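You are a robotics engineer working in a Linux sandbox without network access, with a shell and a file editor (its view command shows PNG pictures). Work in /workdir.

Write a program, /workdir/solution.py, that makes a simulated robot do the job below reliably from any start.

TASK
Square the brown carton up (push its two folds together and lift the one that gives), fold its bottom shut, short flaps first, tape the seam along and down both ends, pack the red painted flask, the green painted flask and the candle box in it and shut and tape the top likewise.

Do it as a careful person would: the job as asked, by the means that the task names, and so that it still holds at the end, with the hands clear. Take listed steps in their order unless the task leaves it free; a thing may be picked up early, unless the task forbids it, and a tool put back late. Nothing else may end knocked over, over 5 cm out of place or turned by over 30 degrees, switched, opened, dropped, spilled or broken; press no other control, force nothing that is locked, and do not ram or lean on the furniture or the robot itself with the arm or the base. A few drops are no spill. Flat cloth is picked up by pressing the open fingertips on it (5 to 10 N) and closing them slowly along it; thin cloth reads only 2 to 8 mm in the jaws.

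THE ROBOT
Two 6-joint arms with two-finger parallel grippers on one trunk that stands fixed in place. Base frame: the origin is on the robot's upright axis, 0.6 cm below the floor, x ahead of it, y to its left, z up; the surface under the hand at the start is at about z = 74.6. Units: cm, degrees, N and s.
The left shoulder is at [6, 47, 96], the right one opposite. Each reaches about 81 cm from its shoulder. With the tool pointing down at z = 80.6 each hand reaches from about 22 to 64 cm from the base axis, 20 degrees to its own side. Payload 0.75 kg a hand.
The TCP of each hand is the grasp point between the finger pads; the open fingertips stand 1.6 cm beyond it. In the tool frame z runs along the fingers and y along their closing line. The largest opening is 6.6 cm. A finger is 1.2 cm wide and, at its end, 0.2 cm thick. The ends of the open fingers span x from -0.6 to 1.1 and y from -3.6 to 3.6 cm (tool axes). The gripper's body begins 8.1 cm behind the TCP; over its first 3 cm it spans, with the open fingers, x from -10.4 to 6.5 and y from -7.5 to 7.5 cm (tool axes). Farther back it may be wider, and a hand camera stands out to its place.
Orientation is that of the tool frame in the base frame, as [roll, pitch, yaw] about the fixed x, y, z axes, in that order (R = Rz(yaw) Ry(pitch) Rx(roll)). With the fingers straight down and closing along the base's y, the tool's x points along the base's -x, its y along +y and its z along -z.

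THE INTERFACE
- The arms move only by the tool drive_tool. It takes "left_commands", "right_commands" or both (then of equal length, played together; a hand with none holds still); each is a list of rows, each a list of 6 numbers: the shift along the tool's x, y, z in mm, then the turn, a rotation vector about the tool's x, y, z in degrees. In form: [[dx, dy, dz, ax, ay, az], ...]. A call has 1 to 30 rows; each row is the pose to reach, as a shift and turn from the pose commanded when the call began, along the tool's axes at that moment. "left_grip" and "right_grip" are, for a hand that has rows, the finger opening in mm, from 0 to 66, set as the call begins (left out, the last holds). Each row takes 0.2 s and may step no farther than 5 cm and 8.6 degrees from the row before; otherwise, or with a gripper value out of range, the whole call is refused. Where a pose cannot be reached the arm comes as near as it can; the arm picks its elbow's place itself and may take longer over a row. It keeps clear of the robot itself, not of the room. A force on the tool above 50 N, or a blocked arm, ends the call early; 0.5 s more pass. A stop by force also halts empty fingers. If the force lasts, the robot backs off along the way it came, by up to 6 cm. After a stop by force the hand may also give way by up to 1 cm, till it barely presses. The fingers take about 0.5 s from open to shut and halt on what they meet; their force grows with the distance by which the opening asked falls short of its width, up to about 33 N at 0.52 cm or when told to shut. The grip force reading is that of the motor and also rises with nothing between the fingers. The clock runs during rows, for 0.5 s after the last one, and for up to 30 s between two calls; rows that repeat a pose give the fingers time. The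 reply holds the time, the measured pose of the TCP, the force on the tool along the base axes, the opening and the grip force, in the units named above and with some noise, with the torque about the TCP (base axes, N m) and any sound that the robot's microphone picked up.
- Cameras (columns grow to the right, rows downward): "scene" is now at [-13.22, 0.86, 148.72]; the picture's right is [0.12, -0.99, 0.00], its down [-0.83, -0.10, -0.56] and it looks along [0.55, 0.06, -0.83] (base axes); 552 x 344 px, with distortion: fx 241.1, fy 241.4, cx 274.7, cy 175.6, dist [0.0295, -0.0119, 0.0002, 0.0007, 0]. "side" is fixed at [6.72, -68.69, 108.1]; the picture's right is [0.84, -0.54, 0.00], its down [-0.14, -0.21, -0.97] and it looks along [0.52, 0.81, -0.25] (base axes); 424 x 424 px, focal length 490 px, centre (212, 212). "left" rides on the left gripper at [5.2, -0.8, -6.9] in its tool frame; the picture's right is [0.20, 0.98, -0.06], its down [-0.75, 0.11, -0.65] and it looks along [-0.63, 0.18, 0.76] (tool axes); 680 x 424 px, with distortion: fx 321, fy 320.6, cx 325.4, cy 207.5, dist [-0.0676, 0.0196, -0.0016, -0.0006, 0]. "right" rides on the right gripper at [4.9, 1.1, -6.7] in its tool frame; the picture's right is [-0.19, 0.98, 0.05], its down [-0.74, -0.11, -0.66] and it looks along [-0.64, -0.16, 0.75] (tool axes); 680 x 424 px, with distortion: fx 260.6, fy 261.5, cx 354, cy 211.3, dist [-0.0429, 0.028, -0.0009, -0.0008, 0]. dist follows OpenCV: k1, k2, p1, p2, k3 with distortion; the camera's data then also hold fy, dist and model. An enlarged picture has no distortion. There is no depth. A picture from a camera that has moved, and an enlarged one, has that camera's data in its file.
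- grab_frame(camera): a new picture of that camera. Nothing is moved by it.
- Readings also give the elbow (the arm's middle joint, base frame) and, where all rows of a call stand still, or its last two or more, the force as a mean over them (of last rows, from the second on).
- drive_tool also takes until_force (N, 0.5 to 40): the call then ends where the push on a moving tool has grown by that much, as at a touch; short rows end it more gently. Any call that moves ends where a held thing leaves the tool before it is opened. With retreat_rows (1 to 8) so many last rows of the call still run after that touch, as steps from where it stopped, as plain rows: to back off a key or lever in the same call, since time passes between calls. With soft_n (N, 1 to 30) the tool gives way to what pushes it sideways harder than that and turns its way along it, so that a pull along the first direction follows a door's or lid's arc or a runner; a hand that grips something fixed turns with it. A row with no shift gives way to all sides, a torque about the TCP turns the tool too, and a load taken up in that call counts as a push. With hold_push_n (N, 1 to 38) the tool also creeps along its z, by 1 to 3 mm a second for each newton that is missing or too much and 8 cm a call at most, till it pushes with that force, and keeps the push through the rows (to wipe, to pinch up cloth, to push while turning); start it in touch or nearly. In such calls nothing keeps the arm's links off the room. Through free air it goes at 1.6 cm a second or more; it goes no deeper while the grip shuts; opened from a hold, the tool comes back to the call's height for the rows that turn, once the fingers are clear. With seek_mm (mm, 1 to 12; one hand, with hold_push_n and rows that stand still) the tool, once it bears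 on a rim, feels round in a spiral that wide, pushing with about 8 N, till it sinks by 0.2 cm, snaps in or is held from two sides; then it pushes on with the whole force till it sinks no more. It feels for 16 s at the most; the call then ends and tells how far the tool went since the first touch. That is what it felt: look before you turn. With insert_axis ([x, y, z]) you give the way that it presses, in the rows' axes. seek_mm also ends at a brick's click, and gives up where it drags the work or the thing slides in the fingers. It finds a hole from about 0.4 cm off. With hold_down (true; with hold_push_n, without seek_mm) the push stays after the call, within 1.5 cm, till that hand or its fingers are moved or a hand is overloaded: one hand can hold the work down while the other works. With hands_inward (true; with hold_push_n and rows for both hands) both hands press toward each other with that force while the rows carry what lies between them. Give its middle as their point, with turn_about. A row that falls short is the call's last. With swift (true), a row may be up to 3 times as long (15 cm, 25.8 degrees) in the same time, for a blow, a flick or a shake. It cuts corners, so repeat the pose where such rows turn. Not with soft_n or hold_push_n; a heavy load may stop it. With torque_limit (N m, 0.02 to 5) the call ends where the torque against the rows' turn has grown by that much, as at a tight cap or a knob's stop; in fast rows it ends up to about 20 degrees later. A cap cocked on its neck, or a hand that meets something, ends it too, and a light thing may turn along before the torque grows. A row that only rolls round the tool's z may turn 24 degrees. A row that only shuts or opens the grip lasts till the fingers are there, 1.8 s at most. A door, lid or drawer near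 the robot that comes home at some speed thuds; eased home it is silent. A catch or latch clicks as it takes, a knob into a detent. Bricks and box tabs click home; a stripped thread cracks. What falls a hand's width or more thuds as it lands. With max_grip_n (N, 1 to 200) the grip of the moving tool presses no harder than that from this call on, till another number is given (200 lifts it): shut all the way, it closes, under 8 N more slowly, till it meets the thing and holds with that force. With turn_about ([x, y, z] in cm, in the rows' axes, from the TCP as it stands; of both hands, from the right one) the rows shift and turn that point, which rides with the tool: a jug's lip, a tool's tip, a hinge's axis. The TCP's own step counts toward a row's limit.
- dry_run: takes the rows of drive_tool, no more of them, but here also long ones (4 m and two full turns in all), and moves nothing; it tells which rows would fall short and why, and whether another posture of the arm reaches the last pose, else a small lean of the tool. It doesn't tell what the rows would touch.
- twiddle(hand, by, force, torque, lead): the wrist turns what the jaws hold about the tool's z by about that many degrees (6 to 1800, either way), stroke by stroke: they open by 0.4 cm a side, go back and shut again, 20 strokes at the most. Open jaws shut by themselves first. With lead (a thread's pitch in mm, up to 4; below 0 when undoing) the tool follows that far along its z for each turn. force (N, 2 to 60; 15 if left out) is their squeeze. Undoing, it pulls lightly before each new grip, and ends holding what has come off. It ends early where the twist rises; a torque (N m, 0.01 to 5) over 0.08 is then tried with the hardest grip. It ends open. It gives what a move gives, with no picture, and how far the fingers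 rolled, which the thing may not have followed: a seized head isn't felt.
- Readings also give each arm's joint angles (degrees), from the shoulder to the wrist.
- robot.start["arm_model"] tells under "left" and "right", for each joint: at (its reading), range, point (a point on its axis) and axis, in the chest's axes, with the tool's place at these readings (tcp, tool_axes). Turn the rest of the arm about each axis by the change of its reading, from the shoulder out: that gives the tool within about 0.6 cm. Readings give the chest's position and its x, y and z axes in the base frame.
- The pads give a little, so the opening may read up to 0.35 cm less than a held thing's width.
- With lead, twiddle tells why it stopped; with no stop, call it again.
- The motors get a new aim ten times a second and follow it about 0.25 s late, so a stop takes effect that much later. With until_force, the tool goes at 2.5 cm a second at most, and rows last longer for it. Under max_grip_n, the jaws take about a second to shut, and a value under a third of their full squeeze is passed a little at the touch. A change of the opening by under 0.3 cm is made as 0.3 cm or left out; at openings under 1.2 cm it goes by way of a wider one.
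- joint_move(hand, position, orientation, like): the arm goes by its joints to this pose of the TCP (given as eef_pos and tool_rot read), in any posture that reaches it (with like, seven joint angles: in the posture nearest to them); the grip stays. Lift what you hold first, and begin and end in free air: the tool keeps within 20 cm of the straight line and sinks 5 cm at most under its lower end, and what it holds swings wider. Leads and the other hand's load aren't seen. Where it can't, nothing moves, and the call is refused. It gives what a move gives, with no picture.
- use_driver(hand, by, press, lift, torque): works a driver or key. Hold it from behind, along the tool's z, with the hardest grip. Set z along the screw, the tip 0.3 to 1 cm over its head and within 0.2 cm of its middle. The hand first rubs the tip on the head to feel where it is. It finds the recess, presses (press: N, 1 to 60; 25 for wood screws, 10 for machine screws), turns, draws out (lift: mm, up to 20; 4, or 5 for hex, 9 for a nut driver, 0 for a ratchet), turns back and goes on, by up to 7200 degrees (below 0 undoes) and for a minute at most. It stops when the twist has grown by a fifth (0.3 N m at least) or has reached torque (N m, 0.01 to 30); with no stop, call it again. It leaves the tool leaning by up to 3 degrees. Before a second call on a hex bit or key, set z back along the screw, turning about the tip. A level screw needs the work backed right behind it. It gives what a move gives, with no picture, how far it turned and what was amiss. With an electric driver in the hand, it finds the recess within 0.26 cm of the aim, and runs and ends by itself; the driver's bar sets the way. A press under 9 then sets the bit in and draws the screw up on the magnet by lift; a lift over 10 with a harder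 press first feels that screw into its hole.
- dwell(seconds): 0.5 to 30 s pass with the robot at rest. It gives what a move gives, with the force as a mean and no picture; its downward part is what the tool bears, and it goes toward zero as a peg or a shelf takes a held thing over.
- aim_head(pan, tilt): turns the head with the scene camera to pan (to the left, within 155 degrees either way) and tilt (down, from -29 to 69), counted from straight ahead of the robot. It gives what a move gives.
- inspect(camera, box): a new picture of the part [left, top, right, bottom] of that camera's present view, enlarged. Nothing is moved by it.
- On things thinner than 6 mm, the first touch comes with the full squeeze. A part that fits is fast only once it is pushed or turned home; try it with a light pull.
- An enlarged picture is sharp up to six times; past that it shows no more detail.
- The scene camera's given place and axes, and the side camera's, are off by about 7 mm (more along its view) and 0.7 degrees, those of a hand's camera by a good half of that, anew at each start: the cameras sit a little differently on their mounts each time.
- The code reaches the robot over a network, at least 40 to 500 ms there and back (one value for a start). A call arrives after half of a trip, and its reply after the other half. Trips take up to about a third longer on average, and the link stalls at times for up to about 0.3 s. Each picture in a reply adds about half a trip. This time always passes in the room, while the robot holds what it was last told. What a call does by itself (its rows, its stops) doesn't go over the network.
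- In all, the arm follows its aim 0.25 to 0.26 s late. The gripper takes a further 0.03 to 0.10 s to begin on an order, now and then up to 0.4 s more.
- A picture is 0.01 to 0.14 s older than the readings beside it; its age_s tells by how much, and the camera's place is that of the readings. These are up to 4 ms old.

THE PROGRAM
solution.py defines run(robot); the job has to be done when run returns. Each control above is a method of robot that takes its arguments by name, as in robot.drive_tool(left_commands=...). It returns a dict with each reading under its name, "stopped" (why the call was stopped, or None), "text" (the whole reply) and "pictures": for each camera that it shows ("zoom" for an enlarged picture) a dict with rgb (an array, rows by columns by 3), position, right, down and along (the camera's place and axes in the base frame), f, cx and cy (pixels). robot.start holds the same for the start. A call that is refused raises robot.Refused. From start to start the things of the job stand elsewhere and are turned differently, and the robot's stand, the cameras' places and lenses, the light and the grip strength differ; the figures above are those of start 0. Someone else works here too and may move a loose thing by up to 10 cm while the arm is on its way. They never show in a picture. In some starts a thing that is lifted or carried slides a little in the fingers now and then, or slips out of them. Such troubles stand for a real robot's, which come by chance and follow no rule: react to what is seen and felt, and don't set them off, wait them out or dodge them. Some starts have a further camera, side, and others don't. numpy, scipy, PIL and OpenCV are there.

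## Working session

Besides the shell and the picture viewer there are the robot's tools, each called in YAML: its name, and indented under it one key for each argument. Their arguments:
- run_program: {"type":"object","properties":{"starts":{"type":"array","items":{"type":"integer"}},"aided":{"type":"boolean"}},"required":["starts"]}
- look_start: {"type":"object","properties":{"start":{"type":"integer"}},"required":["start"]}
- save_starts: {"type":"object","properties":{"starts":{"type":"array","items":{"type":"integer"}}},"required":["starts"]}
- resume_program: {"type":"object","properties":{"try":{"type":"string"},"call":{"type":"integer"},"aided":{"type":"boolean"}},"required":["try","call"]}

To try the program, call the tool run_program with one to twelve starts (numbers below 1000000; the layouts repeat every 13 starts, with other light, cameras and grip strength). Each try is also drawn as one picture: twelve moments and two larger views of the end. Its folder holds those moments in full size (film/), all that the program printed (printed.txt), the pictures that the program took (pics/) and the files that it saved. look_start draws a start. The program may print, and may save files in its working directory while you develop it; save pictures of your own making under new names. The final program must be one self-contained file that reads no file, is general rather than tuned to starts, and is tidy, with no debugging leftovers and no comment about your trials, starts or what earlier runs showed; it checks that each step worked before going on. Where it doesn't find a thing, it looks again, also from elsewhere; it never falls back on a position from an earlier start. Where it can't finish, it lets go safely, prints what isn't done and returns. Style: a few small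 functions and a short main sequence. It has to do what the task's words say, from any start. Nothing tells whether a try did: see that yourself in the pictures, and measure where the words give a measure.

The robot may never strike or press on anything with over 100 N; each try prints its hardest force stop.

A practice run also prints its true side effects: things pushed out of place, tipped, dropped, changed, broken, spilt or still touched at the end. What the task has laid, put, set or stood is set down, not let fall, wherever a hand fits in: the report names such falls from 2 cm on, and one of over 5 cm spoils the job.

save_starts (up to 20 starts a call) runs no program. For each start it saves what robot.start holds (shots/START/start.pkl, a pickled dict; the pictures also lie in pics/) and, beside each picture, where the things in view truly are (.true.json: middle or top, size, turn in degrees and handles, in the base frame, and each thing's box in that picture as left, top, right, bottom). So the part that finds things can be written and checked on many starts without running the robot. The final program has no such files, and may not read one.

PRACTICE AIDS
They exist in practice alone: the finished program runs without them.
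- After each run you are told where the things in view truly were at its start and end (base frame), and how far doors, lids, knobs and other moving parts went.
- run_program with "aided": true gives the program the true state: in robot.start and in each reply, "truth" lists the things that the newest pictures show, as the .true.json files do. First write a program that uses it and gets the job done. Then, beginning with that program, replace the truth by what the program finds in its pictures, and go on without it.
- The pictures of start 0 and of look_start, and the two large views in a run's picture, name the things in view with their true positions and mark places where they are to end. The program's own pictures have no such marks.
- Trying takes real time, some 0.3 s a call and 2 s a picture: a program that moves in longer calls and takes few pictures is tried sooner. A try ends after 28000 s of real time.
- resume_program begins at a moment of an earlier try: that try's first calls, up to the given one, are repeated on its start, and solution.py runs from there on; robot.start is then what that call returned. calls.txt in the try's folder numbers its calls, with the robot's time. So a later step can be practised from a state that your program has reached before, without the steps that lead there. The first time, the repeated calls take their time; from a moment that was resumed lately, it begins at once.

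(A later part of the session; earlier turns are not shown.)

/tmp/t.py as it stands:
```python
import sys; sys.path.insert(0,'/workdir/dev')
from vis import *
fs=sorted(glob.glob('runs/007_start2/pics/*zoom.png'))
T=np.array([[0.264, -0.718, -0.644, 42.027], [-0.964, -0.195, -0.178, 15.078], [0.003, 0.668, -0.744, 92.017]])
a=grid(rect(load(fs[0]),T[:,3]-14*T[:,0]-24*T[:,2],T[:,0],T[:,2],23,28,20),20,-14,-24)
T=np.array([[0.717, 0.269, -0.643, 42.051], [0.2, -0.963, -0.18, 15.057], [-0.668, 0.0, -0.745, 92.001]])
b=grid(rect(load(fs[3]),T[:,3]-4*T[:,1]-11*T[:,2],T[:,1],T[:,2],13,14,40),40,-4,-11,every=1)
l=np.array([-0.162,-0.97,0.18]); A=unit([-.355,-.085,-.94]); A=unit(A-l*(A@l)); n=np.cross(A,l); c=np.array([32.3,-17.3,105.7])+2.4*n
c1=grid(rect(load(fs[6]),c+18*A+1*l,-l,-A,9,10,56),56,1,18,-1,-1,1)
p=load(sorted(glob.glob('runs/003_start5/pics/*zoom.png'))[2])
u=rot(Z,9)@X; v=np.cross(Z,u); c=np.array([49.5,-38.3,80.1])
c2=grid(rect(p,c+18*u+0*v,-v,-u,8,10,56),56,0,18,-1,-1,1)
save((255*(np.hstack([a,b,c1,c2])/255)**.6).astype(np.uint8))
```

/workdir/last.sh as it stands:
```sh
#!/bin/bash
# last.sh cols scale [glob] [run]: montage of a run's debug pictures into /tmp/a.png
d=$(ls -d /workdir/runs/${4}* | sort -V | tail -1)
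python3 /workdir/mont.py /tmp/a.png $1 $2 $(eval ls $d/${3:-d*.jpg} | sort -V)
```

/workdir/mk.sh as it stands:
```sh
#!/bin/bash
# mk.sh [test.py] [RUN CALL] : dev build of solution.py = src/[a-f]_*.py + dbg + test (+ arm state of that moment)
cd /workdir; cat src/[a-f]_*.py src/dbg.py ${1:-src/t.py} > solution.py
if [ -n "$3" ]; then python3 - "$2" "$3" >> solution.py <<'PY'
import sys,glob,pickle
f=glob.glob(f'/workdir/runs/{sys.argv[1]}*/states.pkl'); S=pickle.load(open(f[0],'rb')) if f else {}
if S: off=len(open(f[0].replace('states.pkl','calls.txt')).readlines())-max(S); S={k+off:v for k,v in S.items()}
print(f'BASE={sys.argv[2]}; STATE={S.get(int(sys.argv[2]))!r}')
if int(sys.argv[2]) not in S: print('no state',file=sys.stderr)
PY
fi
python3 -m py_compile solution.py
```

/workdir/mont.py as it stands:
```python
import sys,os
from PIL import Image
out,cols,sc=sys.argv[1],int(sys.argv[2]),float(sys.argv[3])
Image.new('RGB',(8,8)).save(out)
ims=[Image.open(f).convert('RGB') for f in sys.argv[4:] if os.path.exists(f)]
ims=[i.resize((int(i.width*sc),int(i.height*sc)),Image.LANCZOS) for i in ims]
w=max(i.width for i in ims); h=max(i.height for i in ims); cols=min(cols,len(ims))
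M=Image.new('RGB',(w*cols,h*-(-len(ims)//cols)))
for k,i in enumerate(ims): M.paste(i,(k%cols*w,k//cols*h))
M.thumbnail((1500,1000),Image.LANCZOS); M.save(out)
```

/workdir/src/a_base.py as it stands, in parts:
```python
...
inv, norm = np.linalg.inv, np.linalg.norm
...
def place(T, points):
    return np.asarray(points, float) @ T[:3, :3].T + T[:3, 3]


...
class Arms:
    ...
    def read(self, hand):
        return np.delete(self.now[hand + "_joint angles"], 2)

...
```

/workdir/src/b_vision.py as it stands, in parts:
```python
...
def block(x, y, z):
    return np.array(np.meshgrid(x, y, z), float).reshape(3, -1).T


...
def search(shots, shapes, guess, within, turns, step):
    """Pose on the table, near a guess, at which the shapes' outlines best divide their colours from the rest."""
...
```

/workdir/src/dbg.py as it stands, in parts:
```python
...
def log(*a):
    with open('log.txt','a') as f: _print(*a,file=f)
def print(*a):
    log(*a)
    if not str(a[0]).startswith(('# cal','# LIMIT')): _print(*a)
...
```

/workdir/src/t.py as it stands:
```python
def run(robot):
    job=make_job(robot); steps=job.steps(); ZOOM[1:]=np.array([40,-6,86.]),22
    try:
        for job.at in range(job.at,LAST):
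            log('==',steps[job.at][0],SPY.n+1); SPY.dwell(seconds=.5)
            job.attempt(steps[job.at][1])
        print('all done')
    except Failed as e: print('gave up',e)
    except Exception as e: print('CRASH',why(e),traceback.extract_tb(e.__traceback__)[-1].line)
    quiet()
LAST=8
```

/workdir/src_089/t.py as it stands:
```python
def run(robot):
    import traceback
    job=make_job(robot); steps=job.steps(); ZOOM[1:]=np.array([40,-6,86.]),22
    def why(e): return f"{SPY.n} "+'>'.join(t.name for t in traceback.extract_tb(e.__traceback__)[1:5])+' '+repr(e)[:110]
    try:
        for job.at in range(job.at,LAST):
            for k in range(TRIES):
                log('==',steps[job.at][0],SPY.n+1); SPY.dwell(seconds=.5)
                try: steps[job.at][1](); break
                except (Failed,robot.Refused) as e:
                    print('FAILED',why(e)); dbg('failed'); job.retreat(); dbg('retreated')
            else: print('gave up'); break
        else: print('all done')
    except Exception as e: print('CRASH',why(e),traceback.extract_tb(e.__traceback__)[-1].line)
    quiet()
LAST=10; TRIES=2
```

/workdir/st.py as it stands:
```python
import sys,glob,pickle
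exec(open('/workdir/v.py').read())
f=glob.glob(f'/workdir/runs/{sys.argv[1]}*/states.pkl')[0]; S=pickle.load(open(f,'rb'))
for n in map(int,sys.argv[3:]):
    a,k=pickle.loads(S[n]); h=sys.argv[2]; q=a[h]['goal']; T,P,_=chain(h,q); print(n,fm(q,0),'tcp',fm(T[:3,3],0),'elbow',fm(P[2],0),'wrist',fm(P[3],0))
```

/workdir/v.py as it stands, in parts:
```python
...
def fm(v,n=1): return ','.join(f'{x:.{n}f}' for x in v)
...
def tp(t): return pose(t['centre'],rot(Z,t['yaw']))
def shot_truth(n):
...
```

resume_program:
  try: "090_start22"
  call: 270
  aided: true

```text
start 22: the program ran to its end; ended at 784 s after 89 calls; force stops 0; side effects: none; picture: runs/092_start22/film.png
truly, at the start (base frame, cm): brown carton middle [41.9, -3.5, 74.5], turned -82.0 degrees; red painted flask middle [43.5, 27.5, 76.5], turned 88.0 degrees; brown carton inside top [38.0, -4.1, 82.2], turned -82.0 degrees; green painted flask middle [35.9, 26.5, 76.5], turned -108.0 degrees; candle box middle [50.1, 26.5, 76.4], turned -93.0 degrees; brown carton left bottom flap middle [33.6, -2.1, 75.2], turned to 0.0 degrees (shut 90.0, open 0.0); brown carton front bottom flap middle [33.6, -4.6, 74.5], turned to 0.0 degrees (shut 90.0, open 0.0); order tray middle [43.5, 27.5, 75.2], turned -92.0 degrees; brown carton left wall middle [41.5, -1.0, 75.2], turned to 2.0 degrees (shut 90.0, open 0.0); brown carton back bottom flap middle [35.6, -19.5, 75.4], turned to 0.0 degrees (shut 90.0, open 0.0); brown carton left top flap middle [49.5, 0.0, 75.2], turned to 0.0 degrees (shut 90.0, open 0.0); brown carton back wall middle [43.9, -18.4, 75.4], turned to 178.0 degrees (shut 90.0, open 0.0); brown carton front top flap middle [50.2, -2.4, 74.5], turned to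 0.0 degrees (shut 90.0, open 0.0); brown carton right bottom flap middle [36.3, -21.9, 74.8], turned to -0.0 degrees (shut 90.0, open 0.0); brown carton right wall middle [44.2, -20.9, 74.8], turned to 2.0 degrees (shut 90.0, open 0.0); brown carton back top flap middle [52.2, -17.3, 75.4], turned to 0.0 degrees (shut 90.0, open 0.0)
truly, at the end (base frame, cm): brown carton middle [45.1, 3.5, 79.1], turned -33.0 degrees; red painted flask middle [46.2, -6.6, 76.7], turned 63.0 degrees; green painted flask middle [40.6, -2.6, 76.6], turned 61.0 degrees; candle box middle [50.0, 26.6, 76.4], turned -93.0 degrees; order tray middle [43.3, 27.5, 75.2], turned -91.0 degrees; checked cloth middle [56.9, 52.9, 76.4], its own corners [[63.7, 53.4, 77.4], [63.5, 45.8, 74.5], [63.8, 47.8, 77.2], [51.4, 63.0, 74.4]], 22% lying open; brown carton left top flap middle [32.5, 2.5, 87.1], turned to -1.5 degrees (shut 90.0, open 0.0); brown carton front top flap middle [45.2, 3.5, 87.5], turned to -0.5 degrees (shut 90.0, open 0.0)
truly, parts that move: brown carton left bottom flap turns from 90 (shut) to 0 (open) degrees: 0 at the start, 0 to 89.8 on the way, 89.8 at the end; brown carton front bottom flap turns from 90 (shut) to 0 (open) degrees: 0 at the start, 0 to 90.2 on the way, 90.1 at the end; brown carton left wall turns from 90 (shut) to 0 (open) degrees: 2 at the start, 2 to 88.2 on the way, 88.2 at the end; brown carton back bottom flap turns from 90 (shut) to 0 (open) degrees: 0 at the start, 0 to 90.2 on the way, 90.1 at the end; brown carton left top flap turns from 90 (shut) to 0 (open) degrees: 0 at the start, -1.5 to 0 on the way, -1.5 at the end; brown carton back wall turns from 90 (shut) to 0 (open) degrees: 178 at the start, 91.8 to 178 on the way, 91.8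 at the end; brown carton front top flap turns from 90 (shut) to 0 (open) degrees: 0 at the start, -0.5 to 0 on the way, -0.5 at the end; brown carton right bottom flap turns from 90 (shut) to 0 (open) degrees: -0 at the start, -0 to 89.8 on the way, 89.8 at the end
```

```bash
cd /workdir && grep -vE "tray [0-9]+ miss|^(above|half|down|out)" runs/092_start22/log.txt | cut -c1-150; ./mk.sh
```

```text
# red flask [275] 43.5,27.9,76.7 88 (-0.05) s0.59
# green flask [277] 35.9,26.9,76.7 -107 (-0.06) s0.72
# candle box [279] 50.0,27.0,76.5 -93 (0.02) s0.99
# gaps 1.0 1.5
  tray 283 c 50.1,26.5,76.4 -93 t0; g 35.9,26.5,76.5 -108 t0; o 43.5,27.5,75.2 -92 t0; r 43.5,27.5,76.5 88 t0; miss -0.2,0.1,-0.3
  tray 285 c 50.1,26.6,76.4 -93 t0; g 35.4,26.6,76.5 -107 t0; miss -0.1,0.2,-0.1
  tray 287 c 50.0,26.6,76.4 -93 t0; g 34.1,26.6,76.5 -102 t0; o 43.4,27.5,75.2 -91 t0; r 43.4,27.5,76.5 88 t0; miss 0.1,0.2,0.0
  tray 289 c 49.9,26.6,76.4 -93 t0; g 34.1,26.6,76.5 -101 t0; o 43.3,27.5,75.2 -91 t0; r 43.3,27.5,76.5 88 t0; miss -0.0,-0.1,-0.1
# red flask [293] 43.3,27.9,76.7 88 (-0.05) s0.62
# green flask [295] 34.1,27.0,76.7 -101 (-0.05) s0.71
# candle box [297] 49.8,27.0,76.5 -93 (0.02) s0.98
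# gaps 1.5 3.1
# confirm 0.1,0.1 0.22
  tray 307 r 42.7,27.5,76.5 90 t0; miss 0.0,0.0,-0.2
  tray 309 r 42.6,27.5,76.5 90 t0; miss -0.1,0.2,-0.1
  tray 311 r 42.5,27.5,76.5 91 t0; miss -0.1,0.2,-0.3
lifted 5.28 in 0.7,0.1,0.7 tilt 0 low 6.0 [314] C 45.4,3.3,79.1 -33.0 90 W- b90,90,90,90 t0,0,0,-52 l-0.0,-0.1,0.2 r-0.2,0.2,0.2  
  tray 315 r 42.1,27.3,82.3 91 t0; miss -0.0,-0.1,0.2
# green flask [326] 34.1,27.0,76.7 -101 (-0.06) s0.70
# candle box [328] 49.8,27.0,76.5 -93 (0.02) s0.98
# gaps 9.0 9.0
# confirm -0.2,-0.0 0.29
  tray 334 r 46.3,-6.7,76.7 63 t0; miss -0.1,0.2,-0.3
  tray 338 g 34.8,26.5,76.5 -99 t0; miss -0.1,0.0,-0.1
  tray 342 g 35.0,26.4,76.5 -99 t0; miss 0.1,-0.1,-0.2
lifted 5.28 in 1.6,-0.2,0.7 tilt 0 low 5.9 [345] l0.1,-0.1,0.2 
  tray 346 c 50.0,26.6,76.4 -93 t0; g 35.6,26.3,82.1 -99 t0; miss 0.1,-0.1,0.2
```

run_program:
  starts: [18,20,23,25]
  aided: true

```text
start 18: the program ran to its end; ended at 1024 s after 485 calls; force stops 0; side effects: none; picture: runs/093_start18/film.png
truly, at the start (base frame, cm): brown carton middle [47.4, 0.3, 75.0], turned -85.0 degrees; red painted flask middle [43.1, 28.6, 76.9], turned 75.0 degrees; brown carton inside top [43.5, 0.0, 82.7], turned -85.0 degrees; green painted flask middle [51.6, 26.0, 76.9], turned 78.0 degrees; candle box middle [60.5, 27.0, 76.8], turned -13.0 degrees; order tray middle [52.5, 26.0, 75.7], turned -92.0 degrees; brown carton left bottom flap middle [39.2, 2.1, 75.7], turned to 0.0 degrees (shut 90.0, open 0.0); brown carton front bottom flap middle [39.1, -0.4, 75.0], turned to 0.0 degrees (shut 90.0, open 0.0); brown carton back bottom flap middle [40.5, -15.4, 75.9], turned to 0.0 degrees (shut 90.0, open 0.0); brown carton left wall middle [47.2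, 2.8, 75.7], turned to 2.0 degrees (shut 90.0, open 0.0); brown carton back wall middle [48.8, -14.6, 75.9], turned to 178.0 degrees (shut 90.0, open 0.0); brown carton left top flap middle [55.1, 3.6, 75.7], turned to 0.0 degrees (shut 90.0, open 0.0); brown carton front top flap middle [55.8, 1.1, 75.0], turned to 0.0 degrees (shut 90.0, open 0.0); brown carton back top flap middle [57.2, -13.8, 75.9], turned to 0.0 degrees (shut 90.0, open 0.0); checked cloth middle [71.2, 51.7, 76.9], its own corners [[77.9, 51.4, 77.9], [76.7, 43.8, 75.0], [77.3, 45.8, 77.7], [67.1, 62.6, 74.9]], 22% lying open
truly, at the end (base frame, cm): brown carton middle [45.7, 3.6, 79.6], turned -35.0 degrees; red painted flask middle [46.1, -6.2, 77.1], turned 58.0 degrees; brown carton inside top [41.3, -2.6, 75.6], turned -35.0 degrees; green painted flask middle [41.0, -2.0, 77.0], turned 56.0 degrees; candle box middle [43.7, -4.3, 80.0], turned -129.0 degrees; order tray middle [52.0, 25.5, 75.7], turned -93.0 degrees
truly, parts that move: brown carton left bottom flap turns from 90 (shut) to 0 (open) degrees: 0 at the start, 0 to 94.2 on the way, 89.7 at the end; brown carton front bottom flap turns from 90 (shut) to 0 (open) degrees: 0 at the start, -0.7 to 90.5 on the way, 90 at the end; brown carton back bottom flap turns from 90 (shut) to 0 (open) degrees: 0 at the start, -1.8 to 90.3 on the way, 90 at the end; brown carton left wall turns from 90 (shut) to 0 (open) degrees: 2 at the start, 2 to 135 on the way, 91.4 at the end; brown carton back wall turns from 90 (shut) to 0 (open) degrees: 178 at the start, 45 to 178 on the way, 88.6 at the end; brown carton left top flap turns from 90 (shut) to 0 (open) degrees: 0 at the start, -1.5 to 109.4 on the way, 90 at the end; brown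 carton front top flap turns from 90 (shut) to 0 (open) degrees: 0 at the start, -3.5 to 90.5 on the way, 90.3 at the end; brown carton back top flap turns from 90 (shut) to 0 (open) degrees: 0 at the start, -99.5 to 90.3 on the way, 90.3 at the end
all done

start 20: the program ran to its end; ended at 1507 s after 666 calls; force stops 0; side effects: none; picture: runs/093_start20/film.png
truly, at the start (base frame, cm): brown carton middle [39.1, -0.7, 73.3], turned -103.0 degrees; red painted flask middle [29.8, 24.0, 75.2], turned 99.0 degrees; brown carton inside top [35.2, 0.2, 81.0], turned -103.0 degrees; green painted flask middle [37.6, 24.7, 75.2], turned -76.0 degrees; candle box middle [44.9, 27.3, 75.1], turned 88.0 degrees; brown carton back wall middle [35.8, -15.3, 74.2], turned to 178.0 degrees (shut 90.0, open 0.0); brown carton back bottom flap middle [27.7, -13.5, 74.2], turned to 0.0 degrees (shut 90.0, open 0.0); brown carton left wall middle [39.6, 1.8, 74.0], turned to 2.0 degrees (shut 90.0, open 0.0); brown carton front bottom flap middle [30.9, 1.1, 73.3], turned to 0.0 degrees (shut 90.0, open 0.0); brown carton left bottom flap middle [31.8, 3.5, 74.0], turned to 0.0 degrees (shut 90.0, open 0.0); brown carton right wall middle [35.3, -17.8, 73.6], turned to 2.0 degrees (shut 90.0, open 0.0); brown carton right bottom flap middle [27.5, -16.0, 73.6], turned to -0.0 degrees (shut 90.0, open 0.0); brown carton back top flap middle [44.0, -17.1, 74.2], turned to 0.0 degrees (shut 90.0, open 0.0); brown carton front top flap middle [47.3, -2.5, 73.3], turned to 0.0 degrees (shut 90.0, open 0.0); brown carton left top flap middle [47.4, 0.0, 74.0], turned to 0.0 degrees (shut 90.0, open 0.0); brown carton right top flap middle [43.1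, -19.5, 73.6], turned to -0.0 degrees (shut 90.0, open 0.0)
truly, at the end (base frame, cm): red painted flask middle [46.7, -7.0, 75.5], turned -118.0 degrees; brown carton inside top [41.1, -3.6, 73.9], turned -35.0 degrees; green painted flask middle [41.1, -3.5, 75.3], turned 55.0 degrees; candle box middle [44.0, -5.6, 78.5], turned 57.0 degrees; order tray middle [37.6, 25.9, 73.9], turned -79.0 degrees; checked cloth middle [53.1, 54.8, 75.2], its own corners [[59.8, 55.4, 76.2], [59.7, 47.8, 73.3], [60.0, 49.8, 76.0], [47.5, 64.9, 73.2]], 22% lying open
truly, parts that move: brown carton back wall turns from 90 (shut) to 0 (open) degrees: 178 at the start, 45 to 178 on the way, 91.9 at the end; brown carton back bottom flap turns from 90 (shut) to 0 (open) degrees: 0 at the start, -1.8 to 90.3 on the way, 90 at the end; brown carton left wall turns from 90 (shut) to 0 (open) degrees: 2 at the start, 2 to 135 on the way, 88.1 at the end; brown carton front bottom flap turns from 90 (shut) to 0 (open) degrees: 0 at the start, -1.7 to 90.5 on the way, 90 at the end; brown carton left bottom flap turns from 90 (shut) to 0 (open) degrees: 0 at the start, 0 to 95.8 on the way, 89.7 at the end; brown carton right wall turns from 90 (shut) to 0 (open) degrees: 2 at the start, 2 to 135 on the way, 88.1 at the end; brown carton right bottom flap turns from 90 (shut) to 0 (open) degrees: -0 at the start, -0.1 to 108.6 on the way, 89.7 at the end; brown carton back top flap turns from 90 (shut) to 0 (open) degrees: 0 at the start, -98.7 to 90.3 on the way, 90.3 at the end
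FAILED 478 shut>tape>roll>press the roller does not bear on the box
FAILED 540 shut>tape>roll>press the roller does not bear on the box
FAILED 594 shut>tape>roll>press the roller does not bear on the box
FAILED 649 shut>tape>roll>press the roller does not bear on the box
gave up the roller does not bear on the box

start 23: the program ran to its end; ended at 1054 s after 464 calls; force stops 0; side effects: none; picture: runs/093_start23/film.png
truly, at the start (base frame, cm): brown carton middle [41.9, -7.1, 73.8], turned -88.0 degrees; red painted flask middle [36.4, 18.4, 75.8], turned 90.0 degrees; brown carton inside top [38.0, -7.3, 81.5], turned -88.0 degrees; green painted flask middle [45.3, 17.8, 75.8], turned -101.0 degrees; candle box middle [54.1, 17.4, 75.6], turned 82.0 degrees; order tray middle [45.1, 18.8, 74.5], turned -93.0 degrees; brown carton left bottom flap middle [33.9, -4.9, 74.5], turned to 0.0 degrees (shut 90.0, open 0.0); brown carton front bottom flap middle [33.6, -7.4, 73.8], turned to 0.0 degrees (shut 90.0, open 0.0); brown carton left wall middle [41.9, -4.6, 74.5], turned to 2.0 degrees (shut 90.0, open 0.0); brown carton back bottom flap middle [34.1, -22.4, 74.7], turned to 0.0 degrees (shut 90.0, open 0.0); brown carton back wall middle [42.5, -22.1, 74.7], turned to 178.0 degrees (shut 90.0, open 0.0); brown carton left top flap middle [49.8, -4.3, 74.5], turned to 0.0 degrees (shut 90.0, open 0.0); brown carton front top flap middle [50.3, -6.8, 73.8], turned to 0.0 degrees (shut 90.0, open 0.0); brown carton back top flap middle [50.9, -21.8, 74.7], turned to 0.0 degrees (shut 90.0, open 0.0); checked cloth middle [65.9, 44.7, 75.7], its own corners [[72.7, 44.3, 76.7], [71.4, 36.8, 73.8], [72.0, 38.7, 76.5], [61.9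, 55.5, 73.7]], 22% lying open
truly, at the end (base frame, cm): brown carton middle [55.2, -3.4, 78.4], turned -41.0 degrees; red painted flask middle [55.1, -12.7, 76.0], turned -130.0 degrees; brown carton inside top [50.2, -9.3, 74.4], turned -41.0 degrees; green painted flask middle [44.7, 13.5, 75.8], turned -123.0 degrees; candle box middle [51.8, 10.1, 75.6], turned 65.0 degrees; order tray middle [43.6, 15.2, 74.5], turned -115.0 degrees
truly, parts that move: brown carton left bottom flap turns from 90 (shut) to 0 (open) degrees: 0 at the start, 0 to 96 on the way, 89.8 at the end; brown carton front bottom flap turns from 90 (shut) to 0 (open) degrees: 0 at the start, -0.8 to 90.6 on the way, 90.1 at the end; brown carton left wall turns from 90 (shut) to 0 (open) degrees: 2 at the start, 2 to 135 on the way, 91.2 at the end; brown carton back bottom flap turns from 90 (shut) to 0 (open) degrees: 0 at the start, -1.8 to 90.3 on the way, 90.1 at the end; brown carton back wall turns from 90 (shut) to 0 (open) degrees: 178 at the start, 45 to 178 on the way, 88.8 at the end; brown carton left top flap turns from 90 (shut) to 0 (open) degrees: 0 at the start, 0 to 2.5 on the way, 1.4 at the end; brown carton front top flap turns from 90 (shut) to 0 (open) degrees: 0 at the start, -3.2 to 4 on the way, 1.2 at the end; brown carton back top flap turns from 90 (shut) to 0 (open) degrees: 0 at the start, -99.2 to 3.2 on the way, -50.7 at the end
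FAILED 223 shut the tape does not hold the flaps
FAILED 414 pack>pick>pick_item the fingers missed it
FAILED 427 pack>centre>drag_box>take_flap the fingers missed the flap
FAILED 440 pack>centre>drag_box>take_flap the fingers missed the flap
FAILED 453 pack>centre>drag_box>take_flap the fingers missed the flap
gave up the fingers missed the flap

start 25: the program ran to its end; ended at 1285 s after 532 calls; force stops 3, the hardest at 50 N; side effects: none; picture: runs/093_start25/film.png
truly, at the start (base frame, cm): brown carton middle [44.7, -6.1, 73.2], turned -109.0 degrees; red painted flask middle [39.6, 21.6, 75.0], turned 97.0 degrees; brown carton inside top [41.0, -4.8, 80.8], turned -109.0 degrees; green painted flask middle [48.5, 21.8, 75.0], turned -93.0 degrees; candle box middle [56.3, 21.0, 74.9], turned 81.0 degrees; brown carton left bottom flap middle [38.0, -1.1, 73.8], turned to 0.0 degrees (shut 90.0, open 0.0); brown carton front bottom flap middle [36.8, -3.3, 73.2], turned to 0.0 degrees (shut 90.0, open 0.0); brown carton back bottom flap middle [31.8, -17.4, 74.1], turned to 0.0 degrees (shut 90.0, open 0.0); brown carton left wall middle [45.6, -3.7, 73.8], turned to 2.0 degrees (shut 90.0, open 0.0); brown carton back wall middle [39.7, -20.2, 74.1], turned to 178.0 degrees (shut 90.0, open 0.0); brown carton left top flap middle [53.1, -6.4, 73.8], turned to 0.0 degrees (shut 90.0, open 0.0); brown carton front top flap middle [52.6, -8.9, 73.2], turned to 0.0 degrees (shut 90.0, open 0.0); brown carton back top flap middle [47.7, -23.0, 74.1], turned to 0.0 degrees (shut 90.0, open 0.0); order tray middle [47.0, 22.2, 73.8], turned -90.0 degrees; leaflet middle [76.8, -13.4, 86.3], turned -92.0 degrees
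truly, at the end (base frame, cm): red painted flask middle [55.9, 1.5, 75.2], turned 119.0 degrees; brown carton inside top [50.4, -1.8, 73.8], turned 29.0 degrees; green painted flask middle [49.7, -1.1, 75.2], turned -68.0 degrees; candle box middle [52.9, 0.2, 78.1], turned 114.0 degrees; order tray middle [45.7, 22.5, 73.8], turned -91.0 degrees; brown carton front top flap middle [46.8, 4.7, 86.1], turned to 4.3 degrees (shut 90.0, open 0.0)
truly, parts that move: brown carton left bottom flap turns from 90 (shut) to 0 (open) degrees: 0 at the start, 0 to 97.1 on the way, 89.7 at the end; brown carton front bottom flap turns from 90 (shut) to 0 (open) degrees: 0 at the start, -1.8 to 90.7 on the way, 90 at the end; brown carton back bottom flap turns from 90 (shut) to 0 (open) degrees: 0 at the start, -1.8 to 90.3 on the way, 90 at the end; brown carton left wall turns from 90 (shut) to 0 (open) degrees: 2 at the start, 2 to 135 on the way, 89.5 at the end; brown carton back wall turns from 90 (shut) to 0 (open) degrees: 178 at the start, 45 to 178 on the way, 90.5 at the end; brown carton left top flap turns from 90 (shut) to 0 (open) degrees: 0 at the start, -2.1 to 107.8 on the way, 58.4 at the end; brown carton front top flap turns from 90 (shut) to 0 (open) degrees: 0 at the start, -18.9 to 63.1 on the way, 4.3 at the end; brown carton back top flap turns from 90 (shut) to 0 (open) degrees: 0 at the start, -101.4 to 4.3 on the way, -11.4 at the end
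FAILED 456 shut>tape>roll the tape did not stick
FAILED 481 shut>fold>fold_long_flaps>move>drive stopped in row 12 (right hand): the force on the tool passed its limit
FAILED 500 shut>fold>fold_long_flaps>move>drive stopped in row 14 (right hand): the force on the tool passed its limit
FAILED 520 shut>fold>fold_long_flaps>move>drive stopped in row 16 (right hand): the force on the tool passed its limit
gave up stopped in row 16 (right hand): the force on the tool passed its limit at 50 N (the readings are from after the stop); the commanded pose is now the measured one
```

```bash
cd /workdir && cat > rg.sh <<'E'
#!/bin/bash
# rg.sh run from to [width]: log lines between two call numbers
python3 - "$@" <<'P'
import sys,glob,re
n=0;a,b=int(sys.argv[2]),int(sys.argv[3]);w=int((sys.argv+['150'])[4])
for l in open(glob.glob(f'/workdir/runs/{sys.argv[1]}*/log.txt')[0]):
    m=re.search(r'\[(\d+)\]|^(?:FAILED|  STOPPED|  tray) (\d+)',l)
    if m: n=int(m[1] or m[2])
    if a<=n<=b: print(re.sub(r'(?<![\d])0\.','.',l.rstrip()).replace('.0 90','')[:w])
P
E
chmod +x rg.sh; ./rg.sh 093_start20 455 480; ./rg.sh 093_start20 520 542; echo; ./rg.sh 093_start25 415 483
```

```text
roll -6,1,-15 0 felt .0,.0,.2 miss -.1,.1,-.1 F 1.5 [457] r.0,-.1,-.1 slip .2,.2,.4 -0 g2.19  rip rip, rip
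roll -3,1,-15 0 felt .0,.0,.2 miss -.1,.0,-.0 F 1.1 [458] r.1,-.1,-.0 slip .2,.2,.3 0 g2.19  rip
roll 0,1,-15 0 felt .0,.0,.2 miss -.0,.0,-.1 F 1.1 [459] r.0,-.0,-.1 slip .2,.1,.3 0 g2.19  rip
roll 3,1,-15 0 felt .0,.0,.1 miss -.0,.0,-.1 F 1.3 [465] l-.1,-.0,.4 r-.0,-.0,-.1 slip .0,.2,.3 0 g2.19  rip
roll 6,1,-15 0 felt .0,.0,.1 miss -.1,-.0,.0 F 1.6 [466] r.1,-.0,.0 slip .1,.2,.2 0 g2.19  rip
roll 9,1,-15 0 felt .0,.0,.1 miss -.0,.2,-.1 F 1.4 [467] r-.1,-.2,-.1 slip .0,.2,.2 0 g2.19  rip
corner [472] l-.0,-.0,.4 r-.1,.0,.3 slip .1,.1,-.0 0 g2.21
FAILED 478 shut>tape>roll>press the roller does not bear on the box
failed [479] l-.0,.1,.1 r2.7,-2.0,1.9 slip .0,-.1,.3 0 g2.21  rip rip
# tape gun-.6,.0,-.2,.0,6.0,-.2 [526] 57.7,-13.8,100.6 51 () s.72
roll -12,-0,-8 0 felt 2.8,-.0,.0 miss .3,-.0,-.0 F 5.4 [534] C 45.4,3.0,77.9 -35 l-.2,.1,.0 r-.3,.2,-.0 slip .2,.7,.3 7 g2.35  rip snap, rip snap, rip
FAILED 540 shut>tape>roll>press the roller does not bear on the box
failed [541] r2.9,-2.2,.0 slip .6,.3,.0 3 g2.24

# box [417] 47.0,-3.1,82.0 134 (89,90,90,90) s.82
== tape 417
# tape gun [419] 44.9,-45.9,75.7 -14 () s.93
# confirm .0,.0 .68
# tape gun.3,.0,-.1,.1,.5,.1 [427] 60.6,-16.6,101.1 28 () s.79
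roll -12,-0,-8 0 felt 2.9,.0,.0 miss .2,-.2,.5 F 5.5 [434] C 49.9,6.5,77.7 -35 t60,58,4,-12 l-1.4,1.3,-3.4 r.0,.3,.5 slip -.3,-.1,-.3 -0 g2.21
# tape gun-.2,-.0,.1,-.0,2.2,.1 [436] 61.3,-17.4,91.6 115 () s.84
roll -12,-0,-8 0 felt 3.5,.0,.0 miss .1,-.1,.1 F 6.9 [441] C 49.8,6.6,77.7 -34 t60,58,4,-13 l-1.3,1.4,-3.5 r.0,.1,.1 slip -.3,-.1,-.4 2 g2.25
# tape gun-.1,-.0,.0,.0,3.1,.1 [443] 61.4,-17.3,91.6 106 () s.94
roll -12,-0,-8 1.3 felt 2.8,1.3,.0 miss .0,-.1,.1 F 6.1 [448] l-1.2,1.6,-3.5 slip -.4,-.1,-.4 0 g2.21
# tape gun-.0,.0,.1,-.1,.6,-.2 [450] 61.5,-17.5,91.7 124 () s1.00
roll -12,-0,-8 -1.3 felt 3.2,-1.3,.0 miss .1,-.1,.1 F 5.2 [454] C 49.8,6.6,77.7 -33 l-1.1,1.4,-3.4 slip -.5,-.1,-.2 1 g2.21
# tape gun-.1,.0,.1,-.1,.4,-.2 [456] 61.3,-17.4,91.8 126 () s.97
FAILED 456 shut>tape>roll the tape did not stick
failed [457] r.4,-.0,.5 slip -.5,-.1,-.3 1 g2.21
# box [472] 45.5,-.1,82.0 146 (90,90,90,90) s.66
long 1 flat [478] C 46.8,4.7,77.7 -17 l-.7,.6,-2.1 r.1,-.1,-.1
  STOPPED 481 stopped in row 12 (right hand): the force on the tool passed its limit at 50 N (the readings are from after the stop); the command
FAILED 481 shut>fold>fold_long_flaps>move>drive stopped in row 12 (right hand): the force on the tool passed its limit
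failed [482] C 48.8,6.8,77.7 -18 t59,58,4,2 l1.1,2.4,-2.1 r1.7,.5,6.4
```

```bash
cd /workdir && ./rg.sh 093_start23 160 226; ./rg.sh 093_start23 255 418 110 | grep -vE "^(# (area|inside|gaps|confirm)|  items|half|out)" 
```

```text
straddle [162] C 44.1,1.4,85.8 145 t0,0,1,0 l-.4,-.3,.1
# box [166] 40.3,-4.2,90.3 146 (90,90,90,90) s.84
== tape 166
# tape gun [168] 43.0,-44.0,76.5 52 () s.92
# confirm -.0,.0 .96
# tape gun.0,.0,.3,.1,2.4,-.1 [177] 56.6,-14.3,108.8 51 () s.87
roll -12,-0,-8 0 felt .1,-.0,.0 miss .2,.0,-.1 F 5.1 [181] r-.2,.1,-.1 slip -.1,-.2,1.2 0 g2.2  rip rip, rip
roll -6,1,-15 0 felt .0,.0,-.2 miss -.1,.0,-.1 F 1.2 [186] l-.4,-.4,.2 r.1,-.1,-.1 slip -.1,-.3,1.1 -1 g2.17  rip rip
roll -3,1,-15 0 felt .0,.0,-.2 miss -.2,-.0,.1 F 1.0 [187] r.2,-.1,.1  rip
roll 0,1,-15 0 felt .0,.0,-.2 miss -.1,-.0,-.0 F 1.0 [188] r.1,-.1,-.0  rip
roll 3,1,-15 0 felt .0,.0,-.2 miss -.1,.0,.0 F 1.4 [194] C 44.1,1.5,85.8 145 l.0,-.1,.2 r.1,-.1,.0 slip -.0,-.3,1.1 -2 g2.17  rip
roll 6,1,-15 0 felt .0,.0,-.1 miss -.2,-.0,.1 F 1.7 [195] r.2,-.1,.1 slip .0,-.3,1.0 -2 g2.17  rip
roll 9,1,-15 0 felt .0,.0,-.2 miss .1,-.0,-.0 F .7 [196] r-.1,.1,-.0 slip -.1,-.3,.9 -1 g2.17  rip
corner [201] r-.1,.3,.3 slip -.0,-.3,.7 -1 g2.17
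roll 12,-5,60 0 felt -.6,-.0,.0 miss -.0,.1,.6 F -6.3 [207] C 44.2,1.5,85.8 145 t0,0,2,-1 l-.0,-.1,.1 r-.0,-.1,.6 slip .0,-.3,.7 -3 g2.2  rip rip, rip
cut [213] C 44.1,1.6,85.8 145 t0,0,1,-1 l-.1,-.2,-.0 r.1,.2,.1 slip -.1,-.4,.6 -2 g2.2  snap
# box [223] 40.4,-4.3,90.3 147 (89,50,50,87) s.67
FAILED 223 shut the tape does not hold the flaps
failed [224] r-.2,-.2,.3
# LIMIT right 15,-9,67,-2,125,18 jump 3 attempt self.retreat(hands)
# box [255] 40.5,-4.7,90.3 147 (90,90,90,90) s.46
== tape 255
# tape gun [257] 43.4,-44.3,76.5 51 () s.93
# tape gun.1,-.0,.3,.2,3.0,-.1 [266] 56.9,-14.5,109.0 56 () s.81
roll -12,-0,-8 0 felt .3,.0,.0 miss .2,.0,-.0 F 5.2 [270] l-.5,-.2,.1 r-.2,.1,-.0 slip -.1,-.2,1.2 0 g2.2  rip
roll -6,1,-15 0 felt .0,.0,-.3 miss -.2,-.1,-.1 F 1.2 [275] l-.4,-.2,.2 r.2,-.0,-.1 slip -.1,-.4,1.2 -2 g2.17 
roll -3,1,-15 0 felt .0,.0,-.2 miss -.2,-.1,.1 F 1.2 [276] r.2,-.0,.1 slip -.0,-.3,1.1 -1 g2.17  rip
roll 0,1,-15 0 felt .0,.0,-.2 miss -.3,-.1,-.0 F 1.5 [277] r.3,-.1,-.0  rip
roll 3,1,-15 0 felt .0,.0,-.2 miss .0,-.0,-.1 F 1.1 [283] C 44.2,1.1,85.8 145 t0,0,-1,1 l-.3,-.1,.2 r-.0,.0,-.
roll 6,1,-15 0 felt .0,.0,-.3 miss -.1,.0,-.0 F 1.4 [284] C 44.3,1.1,85.8 145 r.0,-.1,-.0 slip -.1,-.4,1.0 -2 
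roll 9,1,-15 0 felt .0,.0,-.2 miss -.1,-.1,.0 F 1.3 [285] r.1,.1,.0  rip
corner [290] r.2,.2,.4 slip -.1,-.4,.7 -2 g2.17
roll 12,-5,60 0 felt -.8,.0,.0 miss -.2,-.1,.7 F -6.0 [296] C 44.4,1.2,85.8 146 t0,0,1,0 l.0,-.1,.2 r.2,-.0,.7
cut [302] C 44.3,1.3,85.8 146 l-.1,-.1,.2 r-.0,.1,.1 slip -.1,-.4,.6 -3 g2.2  snap
# box [312] 40.6,-4.5,90.3 147 (90,90,90,90) s.76
# tape .55,.55,.56,.56,.56,.58,.58,.57,.57,.58 [316] 40.6,-4.5,90.3 147 (90,90,90,90) s.00
# tape .38,.33,.33 [316] 40.6,-4.5,90.3 147 (90,90,90,90) s.00
# tape .19,.11,.11 [316] 40.6,-4.5,90.3 147 (90,90,90,90) s.00
== turn it over 317
# box [319] 40.6,-4.5,90.3 147 (90,90,90,90) s.77
# tape .56,.55,.56,.56,.56,.56,.57,.57,.57,.60 [320] 40.6,-4.5,90.3 147 (90,90,90,90) s.00
lift [327] C 44.4,1.9,92.2 143.0 83 l-.3,.1,-1.0 r-.3,.7,1.0
down [331] C 45.1,2.6,78.4 -38.0 89 l-.1,.1,-.2 r-1.0,1.3,.7
# box [337] 41.5,-2.7,90.3 146 (92,90,91,90) s.58
# tape -.00,.01,.01,-.04,-.01,.02,.15,.12,.14,.16 [338] 41.5,-2.7,90.3 146 (90,90,90,90) s.00
== pack the red flask 339
# box [341] 41.6,-2.8,82.9 146 (92,0,3,3) s.84
splayed [349] C 45.5,2.6,78.4 -34 t0,0,-1,-99 l.1,-.2,-.0 r-.2,.2,-.2
# box [355] 41.7,-3.0,82.9 146 (93,-50,1,2) s.82
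== pick 355
# red flask [360] 36.4,18.9,75.8 90 (-.01) s.63
# green flask [362] 45.3,18.5,75.8 -100 (-.02) s.67
# candle box [364] 53.7,18.1,75.7 83 (.04) s.53
  tray 370 c 54.1,17.4,75.6 82 t0; g 45.3,17.8,75.8 -101 t0; o 45.1,18.8,74.5 -93 t0; r 36.0,18.3,75.8 92 t0; 
lifted 5.77 in 2.0,-.6,.4 tilt 1 low 5.8 [374] C 45.7,2.5,78.4 -35 t0,0,0,-51 l-.2,-.1,-.2 r-.2,.1,.1
  tray 375 c 53.6,17.2,76.3 82 t13; g 45.1,17.6,78.4 -101 t13; o 44.5,18.6,77.2 -93 t13; r 35.6,18.0,81.1 90 t
above in .7,-.1,1.2 tilt 36 low 20.4 [380] C 45.3,2.4,78.4 -33 l-.2,-.2,.3
down [384] l.1,-.1,.5
== pack the green flask 393
# box [395] 41.4,-2.9,82.9 149 (92,-51,2,1) s.81
== pick 395
# green flask [400] 44.8,14.1,75.8 -121 (-.02) s.66
# candle box [402] 52.9,13.6,75.7 66 (.04) s.30
# candle box [404] 52.9,13.6,75.7 66 (.04) s.30
# candle box [407] 51.3,11.5,75.7 66 (-.00) s.49
  tray 413 c 51.8,10.1,75.6 65 t0; g 44.7,13.5,75.8 -123 t0; o 43.6,15.2,74.5 -115 t0; r 44.1,-3.7,76.0 -115 t
FAILED 414 pack>pick>pick_item the fingers missed it
failed [415] C 41.7,5.4,78.4 -26 t0,0,4,-51 l.6,-1.2,2.1 r-.2,.2,.2
```

```bash
cd /workdir && ./rg.sh 093_start25 372 416 130 | grep -vE "^(# (area|inside|gaps|confirm)|half|out)"; grep -E "^roll -?12" runs/093_start20/log.txt | sed -E 's/ (C [^ ]+ [^ ]+ 90|[lrt]-?[0-9.]+,[^ ]*)//g' | cut -c1-150; ls runs/093_start25/d0{38,39,40,41}*.jpg | xargs -n1 basename | tr '\n' ' '; python3 mont.py /tmp/a.png 4 .7 runs/093_start23/d0{360s,370t,375t,223s}.jpg $(ls runs/093_start25/d0{379,38,39,40,41}*.jpg 2>/dev/null| head -8)
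```

```text
# box [375] 41.2,-2.3,82.0 146 (90,-53,1,1) s.92
short 50 [379] C 45.5,4.2,77.7 -34 t46,51,0,-54 l-.2,-.1,-.2 r.3,-.4,-.3
reseat [383] C 45.0,4.8,77.7 -34 t103,52,0,-54 l-.1,.2,-.5 r-.4,.2,-.3
short 90 [385] t103,95,0,-54 r-.2,-.0,-.4
long 1 [391] C 44.9,4.7,77.7 -34 t93,97,63,-54 l.0,.1,-.2 r-.2,-.1,-.6
long 1 flat [400] C 49.2,.0,77.7 -57 t93,98,5,-53 l-.6,.2,-.6 r1.8,-1.9,-.8
both flat [407] C 51.6,4.0,77.7 -44 t61,58,4,-13 l-.2,.2,-.6 r-.4,-.2,-.7
straddle [413] C 52.6,2.5,77.7 -45 t60,58,4,-13 l-.8,1.5,-3.1 r-.4,-.7,-1.9
roll -12,-0,-8 0 felt 1.2,-0.0,0.0 miss 0.1,-0.1,0.1 F 5.7 [185] slip 0.2,0.4,0.3 2 g2.27  rip rip
roll 12,-5,60 0 felt 0.5,0.0,0.0 miss -0.0,0.1,0.7 F -5.6 [213] slip 0.4,-0.0,-0.1 -0 g2.24  rip rip
roll -12,-0,-8 0 felt 2.1,-0.0,0.0 miss 0.1,-0.1,0.2 F 5.4 [446] slip 0.3,0.6,0.4 5 g2.32  rip rip, rip
roll -12,-0,-8 0 felt 2.8,-0.0,0.0 miss 0.3,-0.0,-0.0 F 5.4 [534] slip 0.2,0.7,0.3 7 g2.35  rip snap, rip snap, rip, rip
d0383.jpg d0385.jpg d0391.jpg d0400.jpg d0407.jpg d0413.jpg d0417s.jpg d0419s.jpg 
```

View /tmp/a.png

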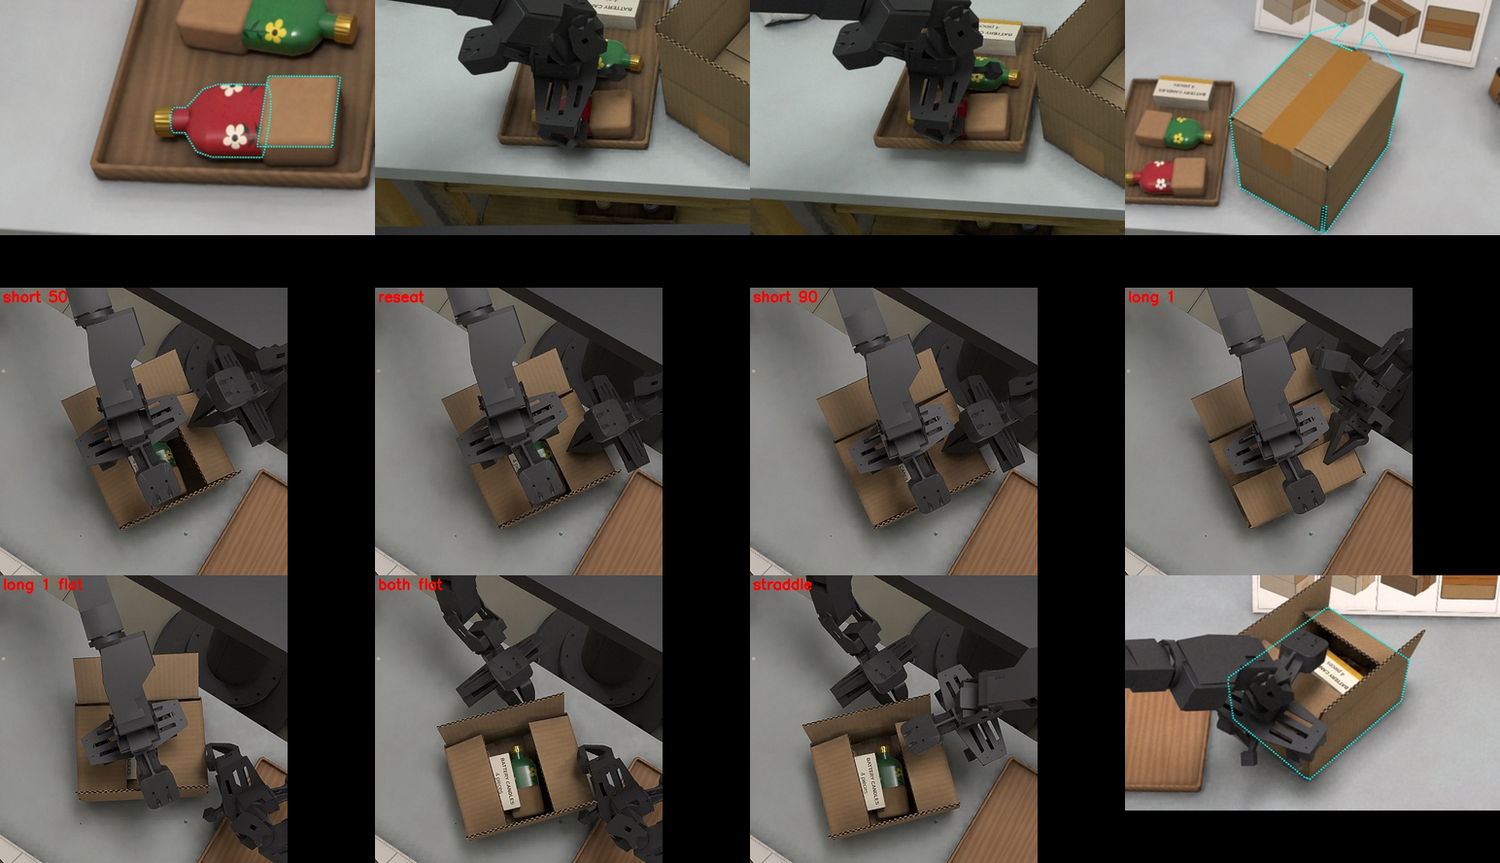

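```bash
cd /workdir && python3 st.py 093_start25 left 387 388 390 392 394 395 396 397 398 399; sed -n '392,400p' runs/093_start25/calls.txt | tr '\n' ' '; echo; n=$(grep "^long 1 \[" runs/093_start18/log.txt | tail -1 | sed -E 's/.*\[([0-9]+)\].*/\1/'); python3 st.py 093_start18 left $((n-1)) $((n+3)) $((n+4)) $((n+5)); python3 - <<'E'
exec(open('/workdir/v.py').read())
for n in range(13):
    t=shot_truth(n); o=t.get('order tray')
    if o:
        T=inv(tp(o)); s=''
        for k,v in t.items():
            if 'flask' in k or 'candle' in k:
                p=place(T@tp(v),block([-2,2],[-v['size'][1]/2,v['size'][1]/2],[0])); s+=f" {k[0]} {fm(np.array(o['size'][:2])/2-abs(p[:,:2]).max(0))}"
        print(n,o['size'],o.get('foot_top_z'),v.get('foot_top_z'),s)
E
```

```text
387 62,8,132,-124,29,142 tcp 34,12,92 elbow 11,38,125 wrist 20,21,102
388 56,23,119,-134,27,149 tcp 40,8,88 elbow 15,33,121 wrist 26,17,98
390 74,44,100,-100,65,78 tcp 37,3,85 elbow 13,23,114 wrist 18,6,89
392 69,33,108,-103,49,98 tcp 38,5,87 elbow 14,27,118 wrist 21,10,95
394 78,23,118,-95,55,96 tcp 31,7,90 elbow 10,30,121 wrist 13,12,98
395 48,24,93,4,62,133 tcp 35,13,87 elbow 18,34,121 wrist 36,14,107
396 29,28,100,47,65,149 tcp 36,15,86 elbow 23,38,120 wrist 44,27,101
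397 29,39,80,45,72,157 tcp 42,12,86 elbow 27,35,115 wrist 50,23,101
398 35,44,81,48,64,156 tcp 39,7,81 elbow 27,32,113 wrist 47,18,96
399 35,44,81,48,64,156 tcp 39,7,81 elbow 27,32,113 wrist 47,18,96
392 908.3 s drive_tool 393 910.2 s drive_tool 394 911.8 s drive_tool 395 918.8 s drive_tool 396 922.2 s drive_tool 397 923.8 s drive_tool 398 928.0 s drive_tool 399 929.4 s drive_tool 400 929.7 s inspect 
395 74,41,100,-100,64,75 tcp 37,3,87 elbow 13,24,115 wrist 18,6,92
399 78,20,117,-93,54,92 tcp 31,6,92 elbow 9,31,122 wrist 14,11,100
400 49,23,91,4,64,133 tcp 35,12,89 elbow 17,34,121 wrist 35,14,109
401 29,27,97,46,69,152 tcp 37,15,88 elbow 23,38,120 wrist 44,26,103
0 [18.4, 26.5, 1.6] [74.6, 76.2] None  r 5.4,1.5 g 5.1,9.8 c 6.0,3.6
1 [19.8, 25.1, 1.6] [74.4, 76.0] None  r 7.1,9.0 g 6.1,1.2 c 4.6,1.8
2 [20.1, 27.4, 1.8] [74.9, 76.7] None  r 6.3,10.1 g 5.2,2.1 c 7.3,2.2
3 [18.4, 27.1, 1.8] [73.5, 75.3] None  r 6.3,9.5 g 6.5,3.5 c 6.9,1.8
4 [17.8, 27.5, 1.8] [73.7, 75.5] None  r 4.8,2.6 g 5.5,10.2 c 5.6,4.4
5 [19.6, 28.3, 1.8] [74.8, 76.6] None  r 5.0,1.5 g 7.3,10.1 c 5.9,3.8
6 [18.5, 25.6, 1.7] [74.5, 76.2] [74.5, 80.3]  r 5.2,9.1 g 5.5,2.0 c 5.5,2.8
7 [17.7, 25.1, 1.6] [73.1, 74.7] None  r 6.6,1.3 g 5.7,9.2 c 6.3,2.5
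8 [20.2, 26.3, 1.6] [73.9, 75.5] None  r 6.8,0.9 g 7.2,9.0 c 7.4,2.1
9 [19.3, 25.1, 1.7] [74.3, 76.0] [74.3, 76.0]  r 7.6,9.8 g 5.8,1.7 c 6.8,3.6
10 [18.5, 25.1, 1.7] [73.6, 75.4] None  r 6.3,1.0 g 5.9,9.2 c 6.1,0.9
11 [17.9, 25.1, 1.6] [73.9, 75.5] [73.9, 79.7]  r 4.9,9.4 g 5.2,1.7 c 4.1,2.6
12 [18.3, 25.8, 1.6] [73.0, 74.6] [73.0, 99.5]  r 6.2,2.5 g 6.6,8.5 c 5.6,1.1
```

```bash
cd /workdir && python3 st.py 093_start20 right 475 476 477 478 | cut -c1-60; python3 st.py 093_start20 right 535 536 537 538 539 540 | cut -c1-60; ./rg.sh 093_start20 438 455 140 | grep -v "^# c"; ./rg.sh 093_start20 575 595 150; ./last.sh 4 .8 "d0{479,541,595,650}.jpg" 093_start20
```

```text
475 94,46,68,101,-68,44 tcp 20,13,94 elbow 4,-21,112 wrist 3
476 94,46,68,101,-68,44 tcp 20,13,94 elbow 4,-21,112 wrist 3
477 94,47,67,101,-68,43 tcp 20,13,94 elbow 4,-21,112 wrist 2
478 93,46,69,101,-67,44 tcp 21,13,94 elbow 5,-21,113 wrist 3
535 24,28,77,52,39,122 tcp 58,-13,100 elbow 24,-39,120 wrist
536 25,26,76,52,43,129 tcp 56,-11,102 elbow 23,-39,120 wrist
537 25,27,78,54,42,126 tcp 56,-11,101 elbow 23,-39,120 wrist
538 25,27,78,54,42,126 tcp 56,-11,101 elbow 23,-39,120 wrist
539 25,27,77,53,42,127 tcp 56,-11,102 elbow 23,-39,120 wrist
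540 29,24,82,54,39,128 tcp 53,-10,101 elbow 21,-39,121 wrist
# tape gun-.5,.0,-.1,.1,5.6,-.2 [438] 57.6,-13.6,100.8 54 () s.76
roll -12,-0,-8 0 felt 2.1,-.0,.0 miss .1,-.1,.2 F 5.4 [446] r-.1,.1,.2 slip .3,.6,.4 5 g2.32  rip rip, rip
roll -6,1,-15 0 felt .0,.0,.7 miss .1,-.0,-.0 F 1.2 [452] r-.1,.1,-.0 slip .6,.3,.2 1 g2.19
# tape gun-.3,.0,.1,.1,3.5,-.1 [454] 55.8,-12.3,97.9 130 () s.97
# box [576] 41.8,-3.2,82.6 146 (89,90,90,90) s.80
== tape 576
# tape gun [578] 48.4,-35.8,76.2 35 () s.94
# confirm -.0,.0 .96
# tape gun-.5,.0,-.3,.1,2.2,-.2 [587] 57.6,-14.1,101.0 49 () s.80
FAILED 594 shut>tape>roll>press the roller does not bear on the box
failed [595] l-.2,.1,.1 r-.4,.5,.3 slip .3,.7,.4 8 g2.38  rip snap, rip
```

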